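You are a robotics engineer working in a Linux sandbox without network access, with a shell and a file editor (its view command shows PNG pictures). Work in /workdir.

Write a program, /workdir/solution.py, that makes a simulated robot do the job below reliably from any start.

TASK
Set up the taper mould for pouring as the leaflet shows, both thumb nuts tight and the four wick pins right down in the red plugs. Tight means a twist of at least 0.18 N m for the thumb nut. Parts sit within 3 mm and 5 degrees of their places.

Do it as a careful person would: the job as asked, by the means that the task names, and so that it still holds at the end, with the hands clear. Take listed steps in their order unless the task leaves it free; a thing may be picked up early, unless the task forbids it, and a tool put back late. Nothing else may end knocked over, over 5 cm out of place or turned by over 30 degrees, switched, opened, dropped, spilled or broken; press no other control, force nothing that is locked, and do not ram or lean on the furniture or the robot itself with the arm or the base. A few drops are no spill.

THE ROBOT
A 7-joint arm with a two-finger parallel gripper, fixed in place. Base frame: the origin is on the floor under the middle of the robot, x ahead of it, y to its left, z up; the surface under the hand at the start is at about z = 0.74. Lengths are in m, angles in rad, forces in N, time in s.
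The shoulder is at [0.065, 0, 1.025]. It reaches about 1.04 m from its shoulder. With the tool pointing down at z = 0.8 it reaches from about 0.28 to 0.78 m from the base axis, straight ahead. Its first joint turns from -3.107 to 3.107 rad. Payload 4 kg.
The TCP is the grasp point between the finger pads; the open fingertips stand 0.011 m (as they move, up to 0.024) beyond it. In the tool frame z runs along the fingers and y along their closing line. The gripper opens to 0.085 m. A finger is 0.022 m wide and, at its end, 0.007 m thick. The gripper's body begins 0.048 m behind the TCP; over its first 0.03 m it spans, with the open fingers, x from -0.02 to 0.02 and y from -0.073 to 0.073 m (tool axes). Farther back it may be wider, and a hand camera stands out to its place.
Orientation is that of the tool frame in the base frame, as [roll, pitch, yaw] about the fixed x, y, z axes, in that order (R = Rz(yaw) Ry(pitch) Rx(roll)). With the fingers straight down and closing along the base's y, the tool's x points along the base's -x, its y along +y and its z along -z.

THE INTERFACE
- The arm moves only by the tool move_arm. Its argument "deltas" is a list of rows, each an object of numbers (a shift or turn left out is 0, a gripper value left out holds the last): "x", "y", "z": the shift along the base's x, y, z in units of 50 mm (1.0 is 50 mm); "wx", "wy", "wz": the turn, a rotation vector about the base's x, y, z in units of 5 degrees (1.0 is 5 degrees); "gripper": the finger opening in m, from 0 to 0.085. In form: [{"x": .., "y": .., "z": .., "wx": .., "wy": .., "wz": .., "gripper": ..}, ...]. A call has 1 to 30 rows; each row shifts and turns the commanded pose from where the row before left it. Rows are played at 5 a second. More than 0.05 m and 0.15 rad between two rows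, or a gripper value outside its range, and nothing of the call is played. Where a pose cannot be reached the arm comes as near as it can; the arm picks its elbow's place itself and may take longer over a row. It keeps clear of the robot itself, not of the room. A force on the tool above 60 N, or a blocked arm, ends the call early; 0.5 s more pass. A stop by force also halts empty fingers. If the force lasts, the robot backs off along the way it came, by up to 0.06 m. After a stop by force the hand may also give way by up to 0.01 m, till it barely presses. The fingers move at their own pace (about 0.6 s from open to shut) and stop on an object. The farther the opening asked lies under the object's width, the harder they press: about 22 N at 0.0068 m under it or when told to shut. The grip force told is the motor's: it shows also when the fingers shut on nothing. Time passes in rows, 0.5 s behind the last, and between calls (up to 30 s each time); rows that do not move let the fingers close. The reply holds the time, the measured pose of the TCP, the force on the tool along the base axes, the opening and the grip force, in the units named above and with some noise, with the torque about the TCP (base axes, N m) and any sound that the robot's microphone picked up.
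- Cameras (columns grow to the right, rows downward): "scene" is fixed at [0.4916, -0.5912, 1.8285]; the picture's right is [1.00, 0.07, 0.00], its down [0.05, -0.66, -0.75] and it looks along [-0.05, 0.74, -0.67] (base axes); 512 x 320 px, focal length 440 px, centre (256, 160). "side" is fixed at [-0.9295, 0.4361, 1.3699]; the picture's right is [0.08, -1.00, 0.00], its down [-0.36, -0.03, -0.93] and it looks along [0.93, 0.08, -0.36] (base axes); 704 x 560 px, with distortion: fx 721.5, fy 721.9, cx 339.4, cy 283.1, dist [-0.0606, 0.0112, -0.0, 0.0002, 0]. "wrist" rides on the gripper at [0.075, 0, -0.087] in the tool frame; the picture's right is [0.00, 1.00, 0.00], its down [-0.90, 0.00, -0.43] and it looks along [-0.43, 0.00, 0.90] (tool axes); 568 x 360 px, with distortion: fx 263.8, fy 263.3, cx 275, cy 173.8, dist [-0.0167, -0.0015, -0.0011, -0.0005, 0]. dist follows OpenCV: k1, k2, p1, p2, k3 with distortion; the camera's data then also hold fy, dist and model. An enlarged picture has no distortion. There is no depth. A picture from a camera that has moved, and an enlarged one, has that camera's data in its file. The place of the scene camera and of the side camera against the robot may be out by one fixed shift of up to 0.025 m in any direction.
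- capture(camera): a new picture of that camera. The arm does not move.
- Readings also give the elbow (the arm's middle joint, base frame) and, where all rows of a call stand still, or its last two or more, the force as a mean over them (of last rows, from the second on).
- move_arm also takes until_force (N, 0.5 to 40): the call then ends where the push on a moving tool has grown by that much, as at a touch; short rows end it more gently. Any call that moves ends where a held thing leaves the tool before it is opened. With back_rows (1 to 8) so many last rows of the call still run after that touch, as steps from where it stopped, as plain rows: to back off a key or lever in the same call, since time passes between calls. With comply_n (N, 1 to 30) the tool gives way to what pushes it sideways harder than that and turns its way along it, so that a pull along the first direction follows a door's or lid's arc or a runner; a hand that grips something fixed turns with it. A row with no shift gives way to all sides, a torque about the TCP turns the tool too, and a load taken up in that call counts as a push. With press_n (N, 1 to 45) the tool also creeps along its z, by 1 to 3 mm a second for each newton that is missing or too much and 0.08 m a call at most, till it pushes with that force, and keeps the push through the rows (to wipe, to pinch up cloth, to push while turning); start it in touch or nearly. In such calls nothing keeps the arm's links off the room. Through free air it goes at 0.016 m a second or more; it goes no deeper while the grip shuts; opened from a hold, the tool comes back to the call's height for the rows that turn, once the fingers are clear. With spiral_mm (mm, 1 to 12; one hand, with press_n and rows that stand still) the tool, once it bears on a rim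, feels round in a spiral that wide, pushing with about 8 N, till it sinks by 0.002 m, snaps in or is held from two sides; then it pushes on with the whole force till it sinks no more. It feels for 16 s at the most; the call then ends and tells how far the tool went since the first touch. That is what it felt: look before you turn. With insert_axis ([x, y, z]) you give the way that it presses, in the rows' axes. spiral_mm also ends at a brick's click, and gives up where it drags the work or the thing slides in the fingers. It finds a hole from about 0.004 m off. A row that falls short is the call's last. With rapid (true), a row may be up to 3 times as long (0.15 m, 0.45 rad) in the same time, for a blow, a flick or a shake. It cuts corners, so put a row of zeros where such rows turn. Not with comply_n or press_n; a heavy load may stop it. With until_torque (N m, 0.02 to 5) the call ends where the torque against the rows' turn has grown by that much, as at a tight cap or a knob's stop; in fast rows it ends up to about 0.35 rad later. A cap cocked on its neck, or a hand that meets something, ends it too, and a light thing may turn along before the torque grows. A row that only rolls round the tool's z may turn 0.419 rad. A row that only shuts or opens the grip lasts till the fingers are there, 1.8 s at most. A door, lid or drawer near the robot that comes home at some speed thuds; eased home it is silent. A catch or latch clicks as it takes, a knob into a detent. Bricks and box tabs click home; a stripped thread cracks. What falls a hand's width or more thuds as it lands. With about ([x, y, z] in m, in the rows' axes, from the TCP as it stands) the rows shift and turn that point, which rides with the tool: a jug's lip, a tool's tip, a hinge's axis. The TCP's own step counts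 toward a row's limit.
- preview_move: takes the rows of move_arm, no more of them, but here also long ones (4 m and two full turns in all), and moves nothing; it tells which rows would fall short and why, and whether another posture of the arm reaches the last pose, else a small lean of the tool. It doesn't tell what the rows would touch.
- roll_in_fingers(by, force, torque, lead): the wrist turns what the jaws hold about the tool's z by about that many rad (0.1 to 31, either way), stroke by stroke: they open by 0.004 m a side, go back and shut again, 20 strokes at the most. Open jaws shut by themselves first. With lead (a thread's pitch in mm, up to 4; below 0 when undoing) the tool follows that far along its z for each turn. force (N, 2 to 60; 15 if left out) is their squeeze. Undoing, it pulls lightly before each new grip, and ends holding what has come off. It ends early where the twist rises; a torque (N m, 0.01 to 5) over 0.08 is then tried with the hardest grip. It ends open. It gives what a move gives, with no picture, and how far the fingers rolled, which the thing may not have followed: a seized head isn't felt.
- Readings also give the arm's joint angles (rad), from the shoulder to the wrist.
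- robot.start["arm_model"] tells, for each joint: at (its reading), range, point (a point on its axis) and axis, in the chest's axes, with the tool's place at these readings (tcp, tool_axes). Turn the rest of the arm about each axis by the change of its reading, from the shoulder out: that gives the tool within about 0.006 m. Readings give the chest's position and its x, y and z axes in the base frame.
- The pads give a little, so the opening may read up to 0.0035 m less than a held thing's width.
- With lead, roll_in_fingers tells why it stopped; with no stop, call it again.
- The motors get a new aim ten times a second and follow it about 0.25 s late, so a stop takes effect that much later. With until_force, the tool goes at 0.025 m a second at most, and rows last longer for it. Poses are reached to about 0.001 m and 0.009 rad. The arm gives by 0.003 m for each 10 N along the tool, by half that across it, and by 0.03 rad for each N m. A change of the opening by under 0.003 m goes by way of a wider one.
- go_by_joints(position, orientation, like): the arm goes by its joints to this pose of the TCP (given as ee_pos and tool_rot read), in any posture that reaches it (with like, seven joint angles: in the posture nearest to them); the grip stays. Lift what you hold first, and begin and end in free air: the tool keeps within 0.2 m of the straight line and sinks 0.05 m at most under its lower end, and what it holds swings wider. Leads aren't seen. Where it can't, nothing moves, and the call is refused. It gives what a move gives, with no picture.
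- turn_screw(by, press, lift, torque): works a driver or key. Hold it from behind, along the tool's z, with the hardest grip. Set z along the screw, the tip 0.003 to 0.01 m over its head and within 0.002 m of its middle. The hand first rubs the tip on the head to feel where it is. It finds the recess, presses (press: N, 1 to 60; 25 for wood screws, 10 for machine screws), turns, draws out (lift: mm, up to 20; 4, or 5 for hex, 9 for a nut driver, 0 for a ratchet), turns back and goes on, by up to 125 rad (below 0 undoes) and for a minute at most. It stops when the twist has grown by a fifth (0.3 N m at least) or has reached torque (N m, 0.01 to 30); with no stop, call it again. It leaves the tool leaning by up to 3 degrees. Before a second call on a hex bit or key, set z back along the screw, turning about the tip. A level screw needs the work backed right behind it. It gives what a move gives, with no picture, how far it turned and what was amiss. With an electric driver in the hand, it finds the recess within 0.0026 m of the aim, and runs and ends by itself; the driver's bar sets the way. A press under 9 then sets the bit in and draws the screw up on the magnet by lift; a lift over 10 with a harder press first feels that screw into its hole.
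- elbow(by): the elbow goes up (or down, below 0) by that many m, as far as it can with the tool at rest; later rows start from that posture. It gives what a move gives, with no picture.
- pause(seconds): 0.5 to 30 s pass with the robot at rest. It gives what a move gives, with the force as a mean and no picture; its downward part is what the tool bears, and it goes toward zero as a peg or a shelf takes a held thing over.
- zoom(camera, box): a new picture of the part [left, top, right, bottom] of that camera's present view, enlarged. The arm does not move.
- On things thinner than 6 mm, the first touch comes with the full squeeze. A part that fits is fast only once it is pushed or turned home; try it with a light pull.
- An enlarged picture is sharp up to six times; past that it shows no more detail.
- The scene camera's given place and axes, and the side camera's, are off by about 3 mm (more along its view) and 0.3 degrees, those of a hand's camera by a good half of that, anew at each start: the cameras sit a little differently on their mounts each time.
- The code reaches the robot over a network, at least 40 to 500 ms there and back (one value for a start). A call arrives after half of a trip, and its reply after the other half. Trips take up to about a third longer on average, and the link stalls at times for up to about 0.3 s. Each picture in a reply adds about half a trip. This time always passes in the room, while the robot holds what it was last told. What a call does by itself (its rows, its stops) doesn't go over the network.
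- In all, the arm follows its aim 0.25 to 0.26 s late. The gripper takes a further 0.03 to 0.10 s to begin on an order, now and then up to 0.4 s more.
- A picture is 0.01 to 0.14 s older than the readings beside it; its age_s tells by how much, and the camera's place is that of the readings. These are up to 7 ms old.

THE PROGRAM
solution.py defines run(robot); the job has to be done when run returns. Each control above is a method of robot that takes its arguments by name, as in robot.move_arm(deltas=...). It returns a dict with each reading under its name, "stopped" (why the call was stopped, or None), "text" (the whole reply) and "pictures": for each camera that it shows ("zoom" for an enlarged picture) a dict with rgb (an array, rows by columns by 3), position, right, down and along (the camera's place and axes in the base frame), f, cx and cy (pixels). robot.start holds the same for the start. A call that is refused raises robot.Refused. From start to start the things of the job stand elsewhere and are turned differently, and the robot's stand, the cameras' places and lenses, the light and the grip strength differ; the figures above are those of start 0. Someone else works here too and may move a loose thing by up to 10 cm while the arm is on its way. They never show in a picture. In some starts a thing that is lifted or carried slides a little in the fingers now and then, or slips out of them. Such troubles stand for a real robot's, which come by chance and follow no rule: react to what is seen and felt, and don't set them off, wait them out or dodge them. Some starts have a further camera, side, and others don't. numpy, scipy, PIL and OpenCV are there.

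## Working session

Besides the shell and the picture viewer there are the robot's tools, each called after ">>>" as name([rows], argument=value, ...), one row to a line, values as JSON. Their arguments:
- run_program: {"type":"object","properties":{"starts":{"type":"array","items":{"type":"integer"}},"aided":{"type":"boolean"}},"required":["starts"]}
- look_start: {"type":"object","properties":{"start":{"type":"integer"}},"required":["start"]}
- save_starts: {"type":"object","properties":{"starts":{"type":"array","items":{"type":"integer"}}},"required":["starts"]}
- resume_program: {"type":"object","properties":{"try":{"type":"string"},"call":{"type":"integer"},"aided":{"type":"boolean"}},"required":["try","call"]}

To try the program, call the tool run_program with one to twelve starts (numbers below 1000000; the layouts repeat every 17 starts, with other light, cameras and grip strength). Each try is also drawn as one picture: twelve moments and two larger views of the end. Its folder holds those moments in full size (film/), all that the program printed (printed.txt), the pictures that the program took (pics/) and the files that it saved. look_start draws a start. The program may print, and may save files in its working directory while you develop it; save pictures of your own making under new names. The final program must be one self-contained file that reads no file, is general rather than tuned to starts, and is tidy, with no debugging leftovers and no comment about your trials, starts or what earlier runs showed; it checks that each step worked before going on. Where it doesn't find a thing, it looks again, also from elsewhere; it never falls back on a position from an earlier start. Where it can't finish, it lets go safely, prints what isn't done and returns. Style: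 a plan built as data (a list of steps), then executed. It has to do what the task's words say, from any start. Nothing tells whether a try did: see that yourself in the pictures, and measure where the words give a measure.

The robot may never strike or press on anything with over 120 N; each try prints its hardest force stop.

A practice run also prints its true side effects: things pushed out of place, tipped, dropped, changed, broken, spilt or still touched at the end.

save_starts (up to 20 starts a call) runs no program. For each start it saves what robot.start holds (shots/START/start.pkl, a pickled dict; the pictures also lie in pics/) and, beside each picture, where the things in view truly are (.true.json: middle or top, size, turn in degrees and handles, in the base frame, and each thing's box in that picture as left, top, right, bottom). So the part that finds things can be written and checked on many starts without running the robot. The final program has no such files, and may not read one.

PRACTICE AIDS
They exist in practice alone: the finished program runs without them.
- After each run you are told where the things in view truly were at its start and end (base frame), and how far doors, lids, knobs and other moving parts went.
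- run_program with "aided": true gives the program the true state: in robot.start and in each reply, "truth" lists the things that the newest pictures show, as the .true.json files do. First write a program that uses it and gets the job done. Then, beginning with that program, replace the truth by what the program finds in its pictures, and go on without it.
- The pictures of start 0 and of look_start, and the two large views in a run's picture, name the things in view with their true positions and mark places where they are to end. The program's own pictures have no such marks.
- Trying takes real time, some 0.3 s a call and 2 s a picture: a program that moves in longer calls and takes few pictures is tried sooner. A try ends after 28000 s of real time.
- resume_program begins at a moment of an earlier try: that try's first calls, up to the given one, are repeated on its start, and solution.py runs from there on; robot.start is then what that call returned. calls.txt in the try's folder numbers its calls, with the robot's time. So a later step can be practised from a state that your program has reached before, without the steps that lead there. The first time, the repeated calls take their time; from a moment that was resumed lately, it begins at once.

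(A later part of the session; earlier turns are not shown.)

```bash
cd /workdir && cat src/d_finder.py src/e_arm.py
```

```text
# ---------------------------------------------------------------------------------------------------
# Finding things: patches of colour on level planes give guesses, which the edge models then test
# ---------------------------------------------------------------------------------------------------

WOOD = np.array([0.38, 0.42])

# Colours by log(red / green), log(green / blue) and log brightness against the bench's wood.
COLOURS = {
    "wood": lambda warm, yellow, light: (abs(warm - 0.4) < 0.2) & (abs(yellow - 0.42) < 0.2),
    "foreign": lambda *tint: ~COLOURS["wood"](*tint),
    "red": lambda warm, yellow, light: (warm > 0.7) & (yellow < 0.45),
    "green": lambda warm, yellow, light: (warm < -0.25) & (yellow > 0.1),
    "blue": lambda warm, yellow, light: (warm < -0.08) & (yellow < -0.17),
    "gold": lambda warm, yellow, light: (yellow - 0.5 * warm > 0.5) & (warm > 0.05),
    "white": lambda warm, yellow, light: (abs(warm) < 0.2) & (abs(yellow) < 0.17) & (light > -0.5),
    "black": lambda warm, yellow, light: light < -0.95,
    "beech": lambda warm, yellow, light: (abs(warm - 0.11) < 0.11) & (abs(yellow - 0.33) < 0.17),
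}

# A thing shows as a patch of colour at a height in mm. The patch may be a ring with a `wall`, or the rim
# of a mass that is at least `bulk` wide. `rests` are the poses that the thing may have over its patch;
# a fallen pin has none, as its shank shows how it lies.
Sign = namedtuple("Sign", "colour height patch rests spread wall bulk", defaults=(math.inf, 0))


def resting(height, about=X, degrees=0, at=(0, 0, 0), turns=1):
    """The poses of a part that is turned over by some degrees, with a point of it at a height in mm."""
    rotations = [turn(2 * math.pi * k / turns * Z) @ turn(degrees * DEG * about) for k in range(turns)]
    return [pose((height * Z - rotation @ at) * MM, rotation) for rotation in rotations]


RACK_FLOOR = 6.5
FLAT, LOOSE = leeway(8, 1.5, 1, 4), leeway(8, 10, 12, 20)
SIGNS = {
    LEAFLET: [Sign("foreign", 10, block(215, 20, 1), resting(25, X, 60, (0, 29, 0), 2), leeway(50, 2, 1, 3),
                   bulk=0.11)],
    BASE: [Sign("blue", 15, block(135, 40, 1), [pose(x * MM * X) for x in both(15, 30, 45)], FLAT)],
    HEAD: [Sign("green", 18, block(132, 24, 1), resting(0) + resting(24, X, 180), leeway(8, 4, 3, 4)),
           Sign("green", 35, block(132, 14, 1), resting(24, X, 90, (0, 0, 12), 2), leeway(8, 4, 3, 4))],
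    GUIDE: [Sign("white", 17, block(132, 10, 1), resting(12) + resting(0), leeway(8, 5, 4, 4))],
    PLUG: [Sign("red", 14, drum(15, 1), resting(0) + resting(24, X, 180), FLAT),
           Sign("red", 16, drum(15, 1), resting(14.4, Y, 90, (0, 0, 10), 8), leeway(5, 2, 6, 25))],
    NUT: [Sign("gold", 12, drum(13, 1), resting(0) + resting(14, X, 180), FLAT),
          Sign("gold", 16, drum(12, 1), resting(13, Y, 90, (0, 0, 9), 8), leeway(5, 2, 3, 25))],
    TUBE: [Sign("white", top, drum(13.2, 1), resting(top - 90), leeway(6, 4, 1, 1), 3.4 * MM) for top in (90, 100)]
    + [Sign("white", 25, block(42, 10, 1), resting(13, Y, 90, (0, 0, 45)) + resting(35, Y, 60, (0, 0, 45), 2), LOOSE)],
    PIN: [Sign("black", 132, drum(7, 1), resting(RACK_FLOOR), leeway(6, 2, 1, 1)),
          Sign("black", 7, drum(8, 1), None, leeway(4, 3, 3, 3))],
}

# The heights in mm of what a fallen thing may lie on: the bench, things on it, and the top of the mould.
FLOORS = (*range(0, 43, 6), 118, 126, 134, 142, 154)


def tints(view):
    return view.log[..., 0] - view.log[..., 1], view.log[..., 1] - view.log[..., 2], view.log.max(-1)


def within(polygon, point):
    """How far inside a level polygon a point lies."""
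    return cv2.pointPolygonTest(polygon, (float(point[0]), float(point[1])), True)


def apart(kind, place, middles):
    return all(norm(carry(place, kind.middle) - middle) > 0.85 * kind.width for middle in middles)


def thin_lines(knob, ways, views):
    """How plainly the pictures show a thin line along each of some ways from a knob, and how much of it is in view."""
    points = knob + ways[:, None] * np.linspace(0.1, 0.97, 12)[:, None] * PIN.middle[2]
    total, count = np.zeros((2, len(ways)))
    for view in views:
        if view.frames(points).any():
            aside = 3 * MM * unit(np.cross(ways[:, None], points - view.eye))
            left, middle, right = (sample(view.log, view.project(points + side * aside)) for side in (-1, 0, 1))
            ridge = norm([middle - left, middle - right], axis=-1).min(0) - norm(left - right, axis=-1) / 2
            shown = view.shows(points)
            total, count = total + (np.clip(ridge / 0.25, 0, 1) * shown).sum(1), count + shown.sum(1)
    return total, count


def along_shank(knob, views):
    """The pose of a pin with its knob at a point, turned to where the pictures show its shank."""
    length = PIN.middle[2]
    ways = np.vstack([circle(180) * math.cos(slope) + math.sin(slope) * Z for slope in np.arange(-87, 45, 3) * DEG])
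    ways = ways[knob[2] + length * ways[:, 2] > BENCH - 5 * MM]
    total, count = thin_lines(knob, ways, views)
    way = ways[(total / (count + 12)).argmax()]
    return pose(knob + length * way, turn(swing(Z, -way)))


def rated(kind, place, quality, views):
    """A fit's pose and its agreement. A pin is judged by its shank as well, as any dark spot may pass for a knob."""
    if kind is not PIN:
        return place, quality
    total, count = thin_lines(carry(place, PIN.middle), -place[None, :3, 2], views)
    return place, (quality + (total[0] + 4 * quality) / (count[0] + 4)) / 2


def up_to_tip(place, view):
    """A held pin's pose, swung about its knob till its tip is where a picture shows the shank to end; or None.

    Pose and view are in the tool frame, where the pin can swing about y alone.
    """
    knob = carry(place, PIN.middle)
    shank = place[:3, 3] - knob
    arc = np.stack([turn(angle * DEG * Y) @ shank for angle in np.arange(-14, 14, 0.15)])
    tips = knob + arc + np.arange(-5, 5.1, 0.25)[:, None, None] * MM * Y
    left, right, *inside = (sample(view.log, view.project(tips + y * MM * Y)) for y in (-2.6, 2.6, -0.8, 0, 0.8))
    ridge = norm([inside - left, inside - right], axis=-1).min(0).mean(0)
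    plain = (norm(left - right, axis=-1) < 0.3) & view.frames(tips)
    scores = np.cumsum(plain * (np.minimum(ridge, 0.3) - 0.15), axis=1).max(0)
    end = scores.argmax()
    if scores[end] < 1:
        return None
    side = (plain * np.minimum(ridge, 1))[:, max(0, end - 40):end].sum(1).argmax()
    return turned(place, swing(shank, tips[side, end] - knob), knob)


class Chart:
    """Pictures laid out on level planes over a part of the bench. A `quorum` of them should show each place."""

    def __init__(self, views, centre, radius, bench=None, quorum=0.5):
        self.views, self.bench, self.quorum = views, bench, quorum
        self.low, self.span = np.array(centre[:2]) - radius, 2 * radius
        colours = [np.stack(tints(view), -1)[::4, ::4].reshape(-1, 3) for view in views]
        woods = [each[COLOURS["wood"](*each.T)] for each in colours]
        usual = np.median(np.vstack(woods + [[*WOOD, 5.2]]), axis=0)
        self.casts = [(*usual[:2] - WOOD, np.median(wood[:, 2]) if len(wood) > 1000 else usual[2]) for wood in woods]

    def points(self, height, cell):
        steps = np.arange(round(self.span / cell)) * cell
        x, y = np.meshgrid(self.low[0] + steps, self.low[1] + steps)
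        return np.stack([x, y, np.full_like(x, height)], -1)

    def share(self, colour, height, cell):
        """For each cell of a level plane, the share of the pictures that show a colour there."""
        count = round(self.span / cell)
        total, seen = np.zeros((2, count, count), np.float32)
        coarse = self.points(height, 6 * MM)
        square = np.float32([(0, 0), (1, 0), (0, 1), (1, 1)])
        for view, cast in zip(self.views, self.casts):
            shown = view.shows(coarse)
            if shown.any():
                mask = COLOURS[colour](*(tint - shift for tint, shift in zip(tints(view), cast))).astype(np.float32)
                mask = cv2.GaussianBlur(mask, (0, 0), max(0.3, 0.4 * cell / view.pixel_size(coarse[shown][0])))
                cells = (view.on_level(square * 200, height)[:, :2] - self.low) / cell
                mapping = cv2.getPerspectiveTransform(square * 200, cells.astype(np.float32))
                weight = cv2.warpAffine(shown.astype(np.float32), np.eye(2, 3) * 6 * MM / cell, (count, count))
                total += cv2.warpPerspective(mask, mapping, (count, count)) * weight
                seen += weight
        return total / np.maximum(seen, self.quorum)

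    def bench_under(self, point):
        """The outline of the bench that a point stands on."""
        points = self.points(BENCH, 5 * MM)[..., :2]
        labels, _ = ndimage.label(ndimage.binary_opening(self.share("wood", BENCH, 5 * MM) > 0.6, iterations=3))
        near = labels[(norm(points - point[:2], axis=-1) < 0.2) & (labels > 0)]
        return cv2.convexHull(points[np.isin(labels, near)].astype(np.float32))

    def fixtures(self):
        """Points on the beech racks and rests: the wide ones stand high, the slim ones low."""
        cell = 4 * MM
        points, beech = self.points(BENCH, cell), self.share("beech", BENCH + 15 * MM, cell) > 0.6
        beech = ndimage.binary_opening(beech) & (ndimage.uniform_filter(self.share("wood", BENCH, cell), 40) > 0.3)
        wide = ndimage.binary_opening(ndimage.binary_closing(beech, iterations=3), np.ones((6, 6)))
        return np.vstack([points[beech] + 10 * MM * Z] + [points[wide] + height * MM * Z for height in (23, 36)])

    def clearings(self):
        """Points on the bench with bare wood round them."""
        cell = 5 * MM
        points, bare = self.points(BENCH, cell), self.share("wood", BENCH, cell) > 0.6
        room = ndimage.distance_transform_edt(bare) * cell
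        return [point for point in points[::4, ::4][room[::4, ::4] > 0.02] if within(self.bench, point) > 0.02]

    def patches(self, sign, floor, taken):
        """The scores and frames of the places on a floor where a sign's patch shows, away from some points."""
        length, width, _ = sign.patch.half
        cell = np.clip(min(width / 3, sign.wall / 2.5), 1.3 * MM, 5 * MM)
        share = self.share(sign.colour, BENCH + (floor + sign.height) * MM, cell)
        if sign.bulk:
            core = ndimage.distance_transform_edt(ndimage.uniform_filter(share, 5) > 0.3) * cell > sign.bulk / 2
            share *= ndimage.distance_transform_edt(~core) * cell < 0.7 * sign.bulk
        margin = np.clip(width / 2, 3 * MM, 8 * MM)
        steps = np.arange(-math.ceil((length + margin) / cell), math.ceil((length + margin) / cell) + 1) * cell
        grid = np.stack([*np.meshgrid(steps, steps), np.zeros((len(steps),) * 2)], -1)
        angles = [0.0] if sign.patch.round else np.arange(0, math.pi, min(10 * DEG, 0.6 * width / length))
        best, heading = np.zeros((2, *share.shape), np.float32)
        for angle in angles:
            depth = distance([sign.patch._replace(half=np.array([length, width, 1]))], grid @ turn(angle * Z))
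            inside = (depth < 0) & (depth > -sign.wall)
            around = ~inside & (depth < margin)
            score = cv2.filter2D(share, -1, inside / inside.sum() - around / around.sum())
            heading[score > best] = angle
            best = np.maximum(best, score)
        peaks = np.argwhere((best > 0.3) & (best == ndimage.maximum_filter(best, round(2 * width / cell) + 1)))
        found = []
        for peak in sorted(map(tuple, peaks), key=lambda peak: -best[peak]):
            spot = self.low + np.array(peak[::-1]) * cell
            if (self.bench is None or within(self.bench, spot) > 0) and all(norm(spot - t[:2]) > width for t in taken):
                found.append((best[peak], pose((*spot, BENCH + floor * MM), turn(heading[peak] * Z))))
        return found

    def guesses(self, sign, frame):
        if sign.rests is None:
            return [along_shank(carry(frame, sign.height * MM * Z), self.views)]
        return [frame @ rest for rest in sign.rests]

    def find(self, kind, wanted, taken=(), floors=(0,)):
        """Poses with their agreements, the best first, for things of a kind that are not at the taken points."""
        trials, found = [], []
        for floor, sign in itertools.product(floors, SIGNS[kind]):
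            for _, frame in self.patches(sign, floor, taken)[:wanted + 3]:
                reach = 2 * sign.spread[0] / 3 + 2 * MM
                fits = [rated(kind, *fit(kind, guess, self.views, sign.spread, reach), self.views)
                        for guess in self.guesses(sign, frame)]
                trials.append(max(fits, key=lambda trial: trial[1] + 0.1 * (lean(trial[0]) < 10 * DEG)))
            found = []
            for place, quality in sorted(trials, key=lambda trial: -trial[1]):
                if apart(kind, place, [*taken, *(carry(other, kind.middle) for other, _ in found)]):
                    found.append((place, quality))
            if sum(quality > 0.7 for _, quality in found) >= wanted:
                break
        return found

    def examine(self, kind, guess, likely):
        """The best `likely` pose, with its agreement, for a thing near a guess that may lie anyhow and on anything."""
        def starts():
            yield [guess]
            for sign in SIGNS[kind]:
                patches = [patch for floor in FLOORS for patch in self.patches(sign, floor, ())[:1]]
                for _, frame in sorted(patches, key=lambda patch: -patch[0])[:2]:
                    yield self.guesses(sign, frame)

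        best = (None, 0.0)
        for guesses in starts():
            place, quality = best_fit(kind, guesses, self.views, LOOSE, 9 * MM)
            tipped = [turned(place, angle * DEG * axis, carry(place, kind.middle))
                      for angle in (0, 12, 30) for axis in circle(4 if angle else 1) @ place[:3, :3].T]
            for trial in (place, quality), best_fit(kind, tipped, self.views, LOOSE, 7 * MM, 0.8):
                place, quality = rated(kind, *trial, self.views)
                shown = sum(visible(kind, place, view) > 0.4 for view in self.views)
                if quality > best[1] and shown >= 2 and likely(place):
                    best = (place, quality)
            if best[1] > 0.8:
                break
        return best

# ---------------------------------------------------------------------------------------------------
# The arm and its hand
# ---------------------------------------------------------------------------------------------------

SHOULDER = np.array([0.06, 0, 1.025])
MAST = np.array([-0.12, 0])
UPPER_ARM, FOREARM, WRIST = 0.4208, 0.3143, 0.3095
LENS = pose((0.075, 0, -0.087), turn(-25.4 * DEG * Y) @ turn(90 * DEG * Z))
FULL_OPENING = 0.085


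def fingertip(opening):
    """How far the fingertips stand beyond the TCP."""
    return math.sqrt(0.05715 ** 2 - (opening / 2 - 0.0051) ** 2) - 0.0325


@functools.lru_cache(maxsize=64)
def hand(opening):
    """The solids of the gripper and its camera, in the tool frame."""
    gap, tip = opening / 2 / MM, fingertip(opening) / MM
    solids = [block(20, 43, (-100, -48)), drum(38, (-170, -98)), drum(47, (-350, -170)),
              block((-54, -30), 18, (-121, -81)), block((30, 98), 22, (-128, -81)),
              block((30, 78), 43, (-162, -137)), block(18, max(68, gap + 31), (-100, -60))]
    for side in (-1, 1):
        solids += [block(11, (side * gap, side * (gap + 7)), (tip - 6, tip)),
                   block(11, (side * gap, side * (gap + 14)), (tip - 43, tip - 6)),
                   block(18, (side * gap, side * (gap + 31)), (tip - 62, tip - 41))]
    return solids


@functools.lru_cache(maxsize=64)
def hand_corners(opening):
    return skin(hand(opening), 0.05)


def pointing(heading, pitch=0.0):
    """The orientation with the fingers down, tipped by `pitch` toward the camera's heading."""
    return turn(heading * Z) @ turn(-pitch * Y) @ np.diag([-1.0, 1, -1])


def bearing(point):
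    return math.atan2(point[1] - SHOULDER[1], point[0] - SHOULDER[0])


def joints(tool):
    """The joint angles for a pose with the elbow up; None if it is out of easy reach."""
    wrist = tool[:3, 3] - WRIST * tool[:3, 2]
    reach = wrist - SHOULDER
    span = norm(reach)
    if not 0.3 < span < UPPER_ARM + FOREARM - 0.012 or norm(wrist[:2] - MAST) < 0.3:
        return None
    elbow = math.acos((span ** 2 - UPPER_ARM ** 2 - FOREARM ** 2) / (2 * UPPER_ARM * FOREARM))
    shoulder = math.acos(reach[2] / span) - math.asin(FOREARM * math.sin(elbow) / span)
    last = (turn(bearing(wrist) * Z) @ turn((shoulder + elbow) * Y)).T @ tool[:3, :3] @ turn(math.pi * Z)
    bend = math.acos(np.clip(last[2, 2], -1, 1))
    angles = [bearing(wrist), shoulder, 0.0, elbow, -math.atan2(last[1, 2], last[0, 2]), bend,
              -math.atan2(last[2, 1], -last[2, 0])]
    return angles if 0.15 < bend < 1.95 and abs(angles[4]) < 1.5 and abs(angles[6]) < 2.8 else None


def polar(tool):
    """A pose as bearing, radius, height, spin and tilt. Even steps in these never unwind the wrist."""
    angle = bearing(tool[:3, 3])
    rotation = turn(-angle * Z) @ tool[:3, :3]
    tilt = swing(-Z, rotation[:, 2])
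    level = turn(-tilt) @ rotation
    return np.array([angle, norm((tool[:3, 3] - SHOULDER)[:2]), tool[2, 3],
                     math.atan2(level[1, 0], level[0, 0]), tilt[0], tilt[1]])


def from_polar(angle, radius, height, spin, tilt_x, tilt_y):
    around = turn(angle * Z)
    return pose(SHOULDER * (X + Y) + radius * around[:, 0] + height * Z,
                around @ turn([tilt_x, tilt_y, 0]) @ pointing(spin + math.pi))


def sweep(start, end, step=0.04):
    """Poses on an arc round the shoulder."""
    a, b = polar(start), polar(end)
    change = b - a
    length = norm([change[0] * max(a[1], b[1]), change[1], change[2]])
    count = math.ceil(max(length / step, (abs(change[0]) + norm(change[3:])) / 0.13, 1))
    return [from_polar(*(a + change * (k + 1) / count)) for k in range(count)]


def between(start, end, share):
    moved = turned(start, turn_between(start, end) * share, start[:3, 3])
    return shifted(moved, (end[:3, 3] - start[:3, 3]) * share)


def line(start, end, step=0.04):
    """Poses on a straight line."""
    count = math.ceil(max(norm(end[:3, 3] - start[:3, 3]) / step, norm(turn_between(start, end)) / 0.13, 1))
    return [between(start, end, (k + 1) / count) for k in range(count)]


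class Arm:
    """Moves the robot and takes pictures with the hand camera."""

    def __init__(self, robot):
        self.robot = robot
        self.mount = np.eye(4)
        self.note(robot.start)
        start = robot.start["pictures"]["wrist"]
        self.focal, self.centre = start["f"], np.array([start["cx"], start["cy"]])
        self.size = np.array(start["rgb"].shape[1::-1])

    def note(self, reply, aim=None):
        """Keeps a reply's readings; returns whether the call ran to its end.

        Rows count from the commanded pose, which is reckoned halfway between the aim and the reading.
        """
        self.reply, self.width = reply, reply["gripper_width"]
        self.tool = self.aim = pose(reply["ee_pos"], Rotation.from_euler("xyz", reply["tool_rot"]).as_matrix())
        if aim is not None and not reply["stopped"] and self.near(aim, 2.5 * MM):
            self.aim = between(aim, self.tool, 0.5)
        return not reply["stopped"]

    def follow(self, poses, opening=None, **options):
        """Moves through some poses; tells if it came to their end."""
        while poses:
            poses = line(self.aim, poses[0], 0.048) + poses[1:]
            part, poses, rows = poses[:29], poses[29:], []
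            for start, end in zip([self.aim] + part, part):
                values = [*(end[:3, 3] - start[:3, 3]) / 0.05, *turn_between(start, end) / (5 * DEG)]
                rows.append(dict(zip(("x", "y", "z", "wx", "wy", "wz"), map(float, values))))
            if opening is not None:
                rows[0]["gripper"] = float(opening)
            ran = self.note(self.robot.move_arm(deltas=rows + [{}], **options), part[-1])
            if not ran or not self.near(part[-1], 0.015):
                return False
        return True

    def go(self, tool, step=0.04, **options):
        return self.follow(line(self.tool, tool, step), **options)

    def shift(self, vector, step=0.04, **options):
        return self.go(shifted(self.tool, vector), step, **options)

    def miss(self, tool, points=((0, 0, 0),)):
        """How far some points that ride with the tool are from where a pose would have them."""
        return carry(tool, points) - carry(self.tool, points)

    def near(self, tool, tolerance):
        return norm(self.miss(tool, np.eye(3) * 0.05), axis=1).max() < tolerance

    def settle(self, tool, tolerance, points=((0, 0, 0),)):
        """Corrects the pose, all but its height, till the points are within a tolerance."""
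        for _ in range(4):
            if norm(self.miss(tool, points)[:, :2], axis=1).max() < tolerance:
                break
            self.go(shifted(tool, (self.tool[2, 3] - tool[2, 3]) * Z), 0.01, until_force=6)

    def grip(self, opening):
        self.note(self.robot.move_arm(deltas=[{"gripper": float(opening)}, {}]), self.aim)

    def feel_in(self):
        """Presses down and feels round for the way in."""
        self.note(self.robot.move_arm(deltas=[{}] * 5, press_n=12, spiral_mm=2.5, insert_axis=[0, 0, -1]))

    def roll(self, turns, twist):
        """Screws a nut on by so many turns or till it takes a twist; tells if it took that."""
        made, tight = 0, False
        for _ in range(6):
            if made < turns - 0.1 and not tight:
                angle = min(31, 2 * math.pi * (turns - made))
                self.note(self.robot.roll_in_fingers(by=angle, force=15, torque=twist, lead=PITCH / MM))
                made += abs(self.reply["fingers rolled"]) / (2 * math.pi)
                tight = "torque asked for" in (self.reply["stopped"] or "")
        return tight

    def tangled(self):
        angles = self.reply["joint angles"]
        return abs(angles[2]) > 0.6 or abs(wrap(angles[0] - bearing(self.tool[:3, 3]))) > 0.8 or abs(angles[6]) > 2.6

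    def untangle(self):
        """In free air, points the tool down and brings the elbow over the line from the shoulder to the wrist."""
        angles = self.reply["joint angles"]
        angle, radius, height, *_ = polar(self.tool)
        tools = [from_polar(angle, out, height, spin, 0, 0) for out in (radius, 0.45) for spin in both(1.2, 2.2)]
        for tool in sorted(filter(joints, tools), key=lambda tool: abs(joints(tool)[6] - angles[6])):
            orientation = Rotation.from_matrix(tool[:3, :3]).as_euler("xyz")
            try:
                self.note(self.robot.go_by_joints(position=tool[:3, 3].tolist(), orientation=orientation.tolist(),
                                                  like=joints(tool)))
                return
            except self.robot.Refused:
                continue

    def picture(self, box):
        """A picture of a part of the camera's view, given in shares of its width and height."""
        pixels = [float(edge) for edge in np.multiply(box, np.tile(self.size, 2))]
        view = View(self.robot.zoom(camera="wrist", box=pixels)["pictures"]["zoom"])
        view.camera = view.camera @ self.mount
        view.screens = [(self.tool, hand(self.width + 2 * MM))]
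        return view

    def picture_of(self, points, margin=0.15):
        """A picture enlarged on some points, as far as the camera sees them."""
        local = carry(inverse(self.tool @ LENS), points)
        shares = np.clip((self.centre + self.focal * local[:, :2] / np.maximum(local[:, 2:], 0.01)) / self.size, 0, 1)
        low, high = shares.min(0), shares.max(0)
        half = np.clip((0.5 + margin) * (high - low).max(), 1 / 12, 0.499)
        middle = np.clip((low + high) / 2, half + 1e-4, 1 - half - 1e-4)
        return self.picture([*(middle - half), *(middle + half)])
```

```bash
cd /workdir && cat src/f_planner.py src/g_scene.py
```

```text
# ---------------------------------------------------------------------------------------------------
# Choosing grips and ways
# ---------------------------------------------------------------------------------------------------

Hold = namedtuple("Hold", "tool width cost square")
Stance = namedtuple("Stance", "cost tool opening")
NO_STANCE = Stance(math.inf, None, None)
FLOOR, OVERHEAD = BENCH + 1.8 * MM, BENCH + 0.175


def holds(kind, face, xs, zs, angles, width=None, site=np.eye(4), lever=1.0):
    """Ways to hold a part, as tool poses in its frame.

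    The fingers close along the site's y on a `face` (half its length and its span of heights) and come
    down at one of the angles, with their tips at one of xs and zs. An off-centre grip costs 1 per `lever`.
    """
    width = width or kind.width
    half, low, high = face
    core = np.array([(x, 0, z) for x in np.arange(-half, half + 1, 2) for z in np.arange(low + 0.5, high)]) * MM
    result = []
    for angle, x, z in itertools.product(angles, xs, zs):
        rotation = pointing(0, angle * DEG)
        tip = pose((x * MM, 0, z * MM), rotation)
        local = carry(inverse(tip), core)
        touched = core[(np.abs(local[:, 0]) < 9.5 * MM) & (local[:, 2] < 0) & (local[:, 2] > -30 * MM), 2]
        tool = site @ shifted(tip, -fingertip(width) * rotation[:, 2])
        if len(touched) > 3 and min(distance(hand(width + 8 * MM), carry(inverse(tool), kind.skin)).min(),
                                    distance(kind.solids, carry(tool, hand_corners(width + 8 * MM))).min()) > 0.8 * MM:
            contact = min(1, np.ptp(touched) / (min(high - low - 1, 20) * MM))
            offset = norm((site @ tip)[:2, 3])
            result.append(Hold(tool, width, 2 * (1 - contact) + offset / lever, angle == 0 and offset < 1 * MM))
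    return result


STEEP, SQUARE_ON, OVER = both(15, 30, 45, 60), both(75, 90)[1:], both(120, 135, 150)[1:]
HOLDS = {
    PLUG: holds(PLUG, (0, 0, 14), both(5), (4.5, 6, 7.7, 9.5, 11), STEEP + SQUARE_ON + OVER, lever=0.02),
    TUBE: holds(TUBE, (0, 0, 90), both(3, 6), (66, 74), STEEP, lever=0.02)
    + holds(TUBE, (0, 0, 90), both(3, 6), (45, 62, 78), SQUARE_ON, lever=0.02),
    HEAD: holds(HEAD, (130, 0, 24), both(15, 30), (5, 9, 13), both(15, 30, 45) + OVER, lever=0.015)
    + holds(HEAD, (20, 9, 24), both(5), (11, 13.5, 15.5, 17.5), both(15, 30, 40), 36 * MM,
            pose((0.114, 0, 0), turn(90 * DEG * Z)), lever=0.03),
    GUIDE: holds(GUIDE, (130, 0, 8), both(20, 40, 60, 80), (1.6, 3.5, 5), both(10, 20), lever=0.05),
    NUT: holds(NUT, (0, 4, 14), both(5), (3.5, 5.5, 7.5, 10.5), STEEP + SQUARE_ON + OVER, lever=0.02),
    PIN: holds(PIN, (0, 115, 130), both(1.5, 3.5), (113, 116, 119, 122), STEEP + SQUARE_ON + OVER, lever=0.02),
}
KNURL, = holds(NUT, (0, 4, 14), [0], [5.5], [0])


def twins(kind, place):
    """The poses that leave a thing as it is. An upright pin is held along or across what it stands in."""
    places, count = [place], 4 if kind is PIN and lean(place) < DEG else 24 if kind.round else 2
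    if kind.reversible:
        places.append(place @ pose(2 * kind.middle, turn(math.pi * X)))
    if kind.round:
        places = [each @ pose(rotation=turn(math.atan2(each[2, 1], each[2, 0]) * Z)) for each in places]
    return [each @ pose(rotation=turn(2 * math.pi * k / count * Z)) for each in places for k in range(count)]


def strain(downward):
    """The cost of a tilted tool, from the downward part of its direction."""
    tilt = np.arccos(np.clip(downward, -1, 1))
    return np.where(tilt < 63 * DEG, (tilt / (25 * DEG)) ** 2 + tilt, np.inf)


def lowest(tool, opening):
    return carry(tool, hand_corners(opening))[:, 2].min()


def clearance(frame, solids, points):
    """How near some points come to solids in a frame, up to 30 mm."""
    local = carry(inverse(frame), points)
    low = np.min([solid.centre - solid.half for solid in solids], axis=0) - 0.03
    high = np.max([solid.centre + solid.half for solid in solids], axis=0) + 0.03
    return distance(solids, local[((local > low) & (local < high)).all(1)]).min(initial=0.03)


def stance(kind, place, hold, obstacles, rise, margins):
    """The best tool pose and opening for a hold on a part at a place, from where it must lift by `rise`."""
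    best = NO_STANCE
    for twin in twins(kind, place):
        tool = twin @ hold.tool
        cost = strain(-tool[2, 2]) + 3 * abs(tool[2, 1])
        if cost >= best.cost or abs(tool[2, 1]) > 0.52:
            continue
        angles, floor = joints(tool), lowest(tool, hold.width)
        if floor < FLOOR or angles is None or joints(shifted(tool, rise * Z)) is None:
            continue
        cost += 0.04 * angles[6] ** 2
        if cost >= best.cost:
            continue
        lens, middle = carry(shifted(tool, 0.03 * Z), LENS[:3, 3]), tool[:3, 3] + 0.02 * tool[:3, 2]
        near = obstacles[obstacles[:, 2] > floor - 1 * MM]
        cost += 0.5 * (off_line(near, middle, lens, 0.2) < 0.012)
        for margin in margins:
            opening = hold.width + 2 * margin
            room = clearance(tool, hand(opening), near)
            total = cost + 3 * (1 - min(room, 0.012) / 0.012) ** 2 + 100 * (margins[0] - margin)
            if room > 1.5 * MM and total < best.cost and lowest(tool, opening) > FLOOR - 1 * MM:
                best = Stance(total, tool, opening)
    return best


Transfer = namedtuple("Transfer", "cost hold pick drop")
NO_TRANSFER = Transfer(math.inf, None, None, None)


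def transfers(kind, start, ends, options, obstacles, rise=0.04):
    """For each of some ends, the best of some holds for taking a part there, to be lowered by `rise`."""
    directions = np.array([hold.tool[:3, 2] for hold in options])

    def least_strain(place):
        return strain(np.max([-directions @ twin[2, :3] for twin in twins(kind, place)], axis=0))

    def around(place):
        return obstacles[norm(obstacles[:, :2] - place[:2, 3], axis=1) < 0.45]

    here, picks = around(start), {}
    floors = least_strain(start) + [hold.cost for hold in options]
    for end in ends:
        there, bounds, best = around(end), floors + least_strain(end), NO_TRANSFER
        for k in np.argsort(bounds, kind="stable"):
            if bounds[k] >= best.cost:
                break
            if k not in picks:
                picks[k] = stance(kind, start, options[k], here, 0.04, (9 * MM, 4.5 * MM))
            if options[k].cost + picks[k].cost < best.cost:
                drop = stance(kind, end, options[k], there, rise, (4 * MM,))
                move = Transfer(options[k].cost + picks[k].cost + drop.cost, options[k], picks[k], drop)
                best = min(best, move, key=lambda each: each.cost)
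        yield best


def seating_holds(kind):
    """The holds that a part may be set in with: square ones, or for a pin any that keep its tip in view."""
    if kind is PIN:
        return [hold for hold in HOLDS[kind] if -0.01 < inverse(hold.tool)[0, 3] < 0.09 and hold.tool[2, 2] < -0.6]
    return [hold for hold in HOLDS[kind] if hold.square or kind is GUIDE]


def handy(kind, place, obstacles):
    """Whether a part at a place could be gripped for seating, or else be stood upright."""
    options = seating_holds(kind) if lean(place) < 10 * DEG else HOLDS[kind]
    upright = pose((*carry(place, kind.middle)[:2], BENCH), turn(math.atan2(-place[0, 1], place[1, 1]) * Z))
    return next(transfers(kind, place, [upright], options, obstacles)).hold is not None


def fingertips_on(point, obstacles, slide=0 * Z):
    """The handiest pose with the shut fingertips on a point, from which they can slide some way; or None."""
    for pitch in np.arange(0, 50, 15) * DEG:
        tools = []
        for heading in np.arange(0, 360, 15) * DEG:
            rotation = pointing(heading, pitch)
            corners = hand_corners(0) @ rotation.T
            tool = pose(point - corners[corners[:, 2] < corners[:, 2].min() + 1 * MM].mean(0), rotation)
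            stops = [shifted(tool, shift) for shift in (0, slide, 0.03 * Z)]
            if all(map(joints, stops)) and min(clearance(stop, hand(0), obstacles) for stop in stops) > 3 * MM:
                tools.append(tool)
        if tools:
            return min(tools, key=lambda tool: abs(joints(tool)[6]))
    return None


def facing(target, heading, pitch, away):
    """The tool pose from which the camera has a target in the clear part of its picture."""
    rotation = pointing(heading, pitch)
    return pose(target - away * rotation @ turn(-12 * DEG * Y) @ Z - rotation @ LENS[:3, 3], rotation)


def station(angle, radius, height):
    """A tool pose for looking down on a slice of the bench."""
    return facing(from_polar(angle, radius, height, 0, 0, 0)[:3, 3], angle + 90 * DEG, -12 * DEG, 0)


def viewpoints(target, obstacles, count):
    """Tool poses in free air that show a target from above and from as different sides as can be reached."""
    tools = [facing(target, heading * DEG, pitch * DEG, away)
             for heading in range(0, 360, 30) for pitch in (-26, -10, 12, 32, 48) for away in (0.34, 0.44)]
    tools = [tool for tool in filter(joints, tools)
             if lowest(tool, 0) > OVERHEAD and clearance(tool, hand(FULL_OPENING), obstacles) > 0.025]
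    if not tools:
        return []
    sights = np.array([carry(tool, LENS[:3, 3]) - target for tool in tools])
    costs = norm(sights, axis=1) + 0.02 * np.abs([joints(tool)[6] for tool in tools])
    costs += [off_line(obstacles, target, target + sight, 0.1) < 0.012 for sight in sights]
    chosen = [np.argmax(unit(sights)[:, 2] - costs)]
    while len(chosen) < min(count, len(tools)):
        spacing = np.min([norm(unit(sights) - unit(sights[k]), axis=1) for k in chosen], axis=0)
        chosen.append(np.argmax(spacing - costs))
    return sorted((tools[k] for k in set(chosen)), key=lambda tool: polar(tool)[3])


def lifted(tool, corners, height):
    """The pose lifted till some corners on the tool are above a height."""
    return shifted(tool, max(0, height - carry(tool, corners)[:, 2].min()) * Z)


def raised(tool, corners, height):
    """The pose lifted above a height, and drawn in till it is in reach."""
    tool = lifted(tool, corners, height)
    for _ in range(60):
        if norm(tool[:3, 3] - WRIST * tool[:3, 2] - SHOULDER) < UPPER_ARM + FOREARM - 0.0121:
            break
        tool = shifted(tool, -0.005 * unit((tool[:3, 3] - SHOULDER) * (X + Y)))
    return tool


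def way(start, end, solids, obstacles, step):
    """Poses that lead up from one pose, across over everything, and down to another."""
    corners, tall = skin(solids, 0.05), obstacles[obstacles[:, 2] > OVERHEAD - 0.01]
    best = (-math.inf, None)
    for height, radius in itertools.product(np.arange(OVERHEAD, 1.05, 0.03), (math.inf, 0.45)):
        stops = [raised(tool, corners, height) for tool in (start, end)]
        stops[1:1] = [from_polar(*np.minimum(polar(tool), [9, radius, 9, 9, 9, 9])) for tool in stops]
        across = [raised(tool, corners, height) for a, b in zip(stops, stops[1:]) for tool in sweep(a, b, step)]
        room = min(clearance(tool, solids, tall) for tool in across)
        if room > best[0] + 1 * MM:
            best = (room, line(start, stops[0], step) + across + line(stops[-1], end, step))
        if room > 0.025:
            break
    return best[1]


# ---------------------------------------------------------------------------------------------------
# What is known of the bench
# ---------------------------------------------------------------------------------------------------


class Seat(namedtuple("Seat", "kind x entry foot home")):
    """Where a part goes along the base, in mm, and how high its foot stands: when it first meets what
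    holds it, when it is let go, and when it is home."""

    @property
    def depth(self):
        return (self.entry - self.foot) * MM


PLUGS = [Seat(PLUG, x, 18, 12, 12) for x in SOCKETS]
TUBES = [Seat(TUBE, x, 36, 26, 26) for x in SOCKETS]
HEAD_SEAT, GUIDE_SEAT = Seat(HEAD, 0, 154, 110, 110), Seat(GUIDE, 0, 154, 134, 134)
NUTS = [Seat(NUT, x, 154, 147.5, 142) for x in STUDS]
PINS = [Seat(PIN, x, 142, 33, 26.5) for x in SOCKETS]
SEATS = [*PLUGS, *TUBES, HEAD_SEAT, GUIDE_SEAT, *NUTS, *PINS]

MOVABLE = (HEAD, GUIDE, PLUG, NUT, TUBE, PIN)
WORKSPACE = ((0.35, 0.2), 0.75)
LEAFLET_SCREEN = [block(218, (-6, 315), (-2, 14))]
WALL = skin([block(900, (200, 200), (0, 600))], 0.025)
COLUMN = skin([drum(90, (740, 1100), 40)], 0.02)


@dataclass(eq=False)
class Thing:
    kind: Kind
    place: np.ndarray

    @property
    def middle(self):
        return carry(self.place, self.kind.middle)

    @property
    def corners(self):
        return carry(self.place, self.kind.corners)

    @property
    def skin(self):
        return carry(self.place, self.kind.skin)

    def gap(self, other):
        return distance(self.kind.solids, carry(inverse(self.place), other.skin)).min()


def level(place):
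    return pose((*place[:2, 3], BENCH), turn(math.atan2(place[1, 0], place[0, 0]) * Z))


def locate(thing, views, reach):
    """Fits a thing anew, taking it as level, and as on the bench or in its rack, where it nearly is."""
    kind = thing.kind
    place, _ = fit(kind, thing.place, views, leeway(4, 2, 1.5, 3), reach)
    standing = max(abs(place[2, 2]), abs(thing.place[2, 2])) > math.cos(4 * DEG)
    if standing:
        place = turned(place, swing(place[:3, 2], np.sign(place[2, 2]) * Z), carry(place, kind.middle))
    gap = carry(place, kind.skin)[:, 2].min() - BENCH - (standing and kind is PIN) * RACK_FLOOR * MM
    grounded = gap < 3.5 * MM
    spread = leeway(2, 0.01 if grounded else 1, 0.02 if standing else 0.3, 1)
    return fit(kind, shifted(place, -gap * grounded * Z), views, spread, 1.5 * MM)[0]


class Scene:
    """The base, the parts that sit in it, the parts that lie loose, and what else is in the way."""

    def __init__(self, base, views):
        self.base = Thing(BASE, base)
        self.seated, self.loose = {}, []
        self.outline = Chart(views, *WORKSPACE).bench_under(self.base.middle)
        leaflets = Chart(views, *WORKSPACE, self.outline).find(LEAFLET, 1)
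        self.leaflet = next((place for place, quality in leaflets if quality > 0.55), None)
        self.fixtures, self.spots, self.shunned = np.zeros((0, 3)), [], []

    def chart(self, views, centre, radius):
        return Chart(self.screened(views), centre, radius, self.outline)

    def place_of(self, seat, foot):
        return self.base.place @ pose(np.array([seat.x, 0, foot]) * MM)

    def move_base(self, place):
        if place[:3, 0] @ self.base.place[:3, 0] < 0:
            place = place @ pose(rotation=turn(math.pi * Z))
        change = level(place) @ inverse(self.base.place)
        for thing in [self.base, *self.seated.values()]:
            thing.place = change @ thing.place

    def things(self, *but):
        return [thing for thing in (self.base, *self.seated.values(), *self.loose) if thing not in but]

    def middles(self, kind):
        return [thing.middle for thing in self.things() if thing.kind is kind]

    def missing(self, kind):
        return kind.count - len(self.middles(kind))

    def obstacles(self, *but):
        """Points on everything that the hand must keep off."""
        points = [COLUMN, self.fixtures, *self.shunned] + [thing.skin for thing in self.things(*but)]
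        if self.leaflet is not None:
            points += [carry(self.leaflet, LEAFLET.skin), carry(level(self.leaflet), WALL)]
        return np.vstack(points)

    def screened(self, views, thing=None):
        """The views with the leaflet, and whatever may hide a thing, marked as in the way."""
        if self.leaflet is not None:
            views = [view.behind([(self.leaflet, LEAFLET_SCREEN)]) for view in views]
        if thing is None:
            return views
        reach = norm(thing.corners - thing.middle, axis=1).max() + 0.04
        return [view.behind([(other.place, other.kind.solids) for other in self.things(thing)
                             if off_line(other.skin, thing.middle, view.eye) < reach]) for view in views]

    def likely(self, thing):
        """Whether a further part could lie so: borne by something, and not inside anything."""
        others = [*self.things(), *([Thing(LEAFLET, self.leaflet)] if self.leaflet is not None else [])]
        gaps = [min(thing.gap(other), other.gap(thing)) for other in others]
        borne = -8 * MM < thing.corners[:, 2].min() - BENCH < 0.045 or min(gaps[:len(self.things())]) < 8 * MM
        hollow = thing.kind is PIN or abs(thing.place[2, 2]) > 0.98
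        return borne and (hollow or min(gaps) > -7 * MM) and apart(thing.kind, thing.place, self.middles(thing.kind))

    def confirm(self, views):
        """Drops the loose things that are not where the views should show them; tells if all were."""
        count = len(self.loose)
        for thing in list(self.loose):
            mine = self.screened(views, thing)
            if max(visible(thing.kind, thing.place, view) for view in mine) > 0.6:
                if fit(thing.kind, thing.place, mine, leeway(3, 2, 2, 2), 4 * MM)[1] < 0.35:
                    self.loose.remove(thing)
        return len(self.loose) == count

    def covered(self, seat):
        """Whether a part that comes later sits over a seat."""
        return any(abs(later.x - seat.x) * MM < max(later.kind.half_length, seat.kind.half_length)
                   for later in SEATS[SEATS.index(seat) + 1:] if later in self.seated)

    def seat_part(self, seat, place):
        """Notes a part at a place as sitting in a seat, if it does; tells if it does."""
        local = inverse(self.base.place) @ place
        foot = carry(local, seat.kind.middle)[2] - seat.kind.middle[2]
        part = Thing(seat.kind, self.place_of(seat, np.clip(foot / MM, seat.home, seat.foot)))
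        upright = lean(place) < 4 * DEG or seat.kind.reversible and lean(place) > 176 * DEG
        offset = carry(place, seat.kind.middle) - part.middle
        if upright and norm(offset[:2]) < 3 * MM and -5 * MM < offset[2] < 3 * MM:
            self.seated[seat] = part
        return seat in self.seated

    def check_seat(self, seat, views):
        """Notes, and tells, whether the views show a part sitting in a seat."""
        self.seated.pop(seat, None)
        places = [self.place_of(seat, foot) for foot in np.arange(seat.home, seat.foot + 2, 4)]
        views = self.screened(views, Thing(seat.kind, places[0]))
        place, quality = best_fit(seat.kind, places, views, leeway(1.5, 3, 2, 0.5), 3 * MM, 0.85)
        return quality > 0.5 and self.seat_part(seat, place)

    def add(self, thing):
        """Notes a part that was found, in a seat or loose."""
        if not any(self.seat_part(seat, thing.place) for seat in SEATS
                   if seat.kind is thing.kind and seat not in self.seated):
            self.loose.append(thing)

    def strays(self, goal):
        """The loose parts that lie on the base, or where a part is to go."""
        def over_base(thing):
            points = carry(inverse(self.base.place), thing.skin) * (X + Y) + BASE.middle
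            return distance(BASE.solids[:1], points).min() < -4 * MM

        return [thing for thing in self.loose if over_base(thing) or goal.gap(thing) < 0.012]

    def clearings(self, thing, rotation):
        """Poses on free parts of the bench for a part that rests in an orientation, the roomiest first."""
        kind = thing.kind
        corners = kind.skin @ rotation.T
        rest = pose(-(corners.min(0) + corners.max(0)) / 2 * (X + Y) - corners[:, 2].min() * Z, rotation)
        headings = [0] if kind.round and lean(rest) < 10 * DEG else np.arange(0, 360, 15) * DEG
        nearest, options = cKDTree(self.obstacles(thing)[:, :2]), []
        for spot in self.spots:
            if 0.3 < norm((spot - SHOULDER)[:2]) < 0.66:
                for heading in headings:
                    place = pose(spot, turn((heading + bearing(spot)) * Z)) @ rest
                    corners = carry(place, kind.corners)
                    room = min(nearest.query(corners[:, :2])[0].min(), *(within(self.outline, c) for c in corners[::5]))
                    if room > 0.012:
                        options.append((min(room, 0.08) - 0.05 * norm(spot - thing.middle), place))
        ranked = [place for _, place in sorted(options, key=lambda option: -option[0])]
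        return [ranked[k] for k in np.unique(np.geomspace(1, len(ranked) + 1, 30)[:-1].astype(int) - 1) if ranked]

    def way_out(self, thing):
        """The short drag that frees a part most and brings it into reach, or lays a bar flat again."""
        if not thing.kind.round and abs(thing.place[2, 1]) > 0.8:
            return -0.04 * unit(thing.place[:3, 2] * (X + Y))
        nearest = cKDTree(self.obstacles(thing))

        def gain(drag):
            room = np.mean([min(nearest.query(thing.skin + share * drag)[0].min(), 0.03) for share in (0.3, 0.6, 1)])
            middle = thing.middle + drag
            return room - 0.5 * max(0, norm((middle - SHOULDER)[:2]) - 0.62) + min(0.05, within(self.outline, middle))

        return max(0.04 * circle(12), key=gain)
```

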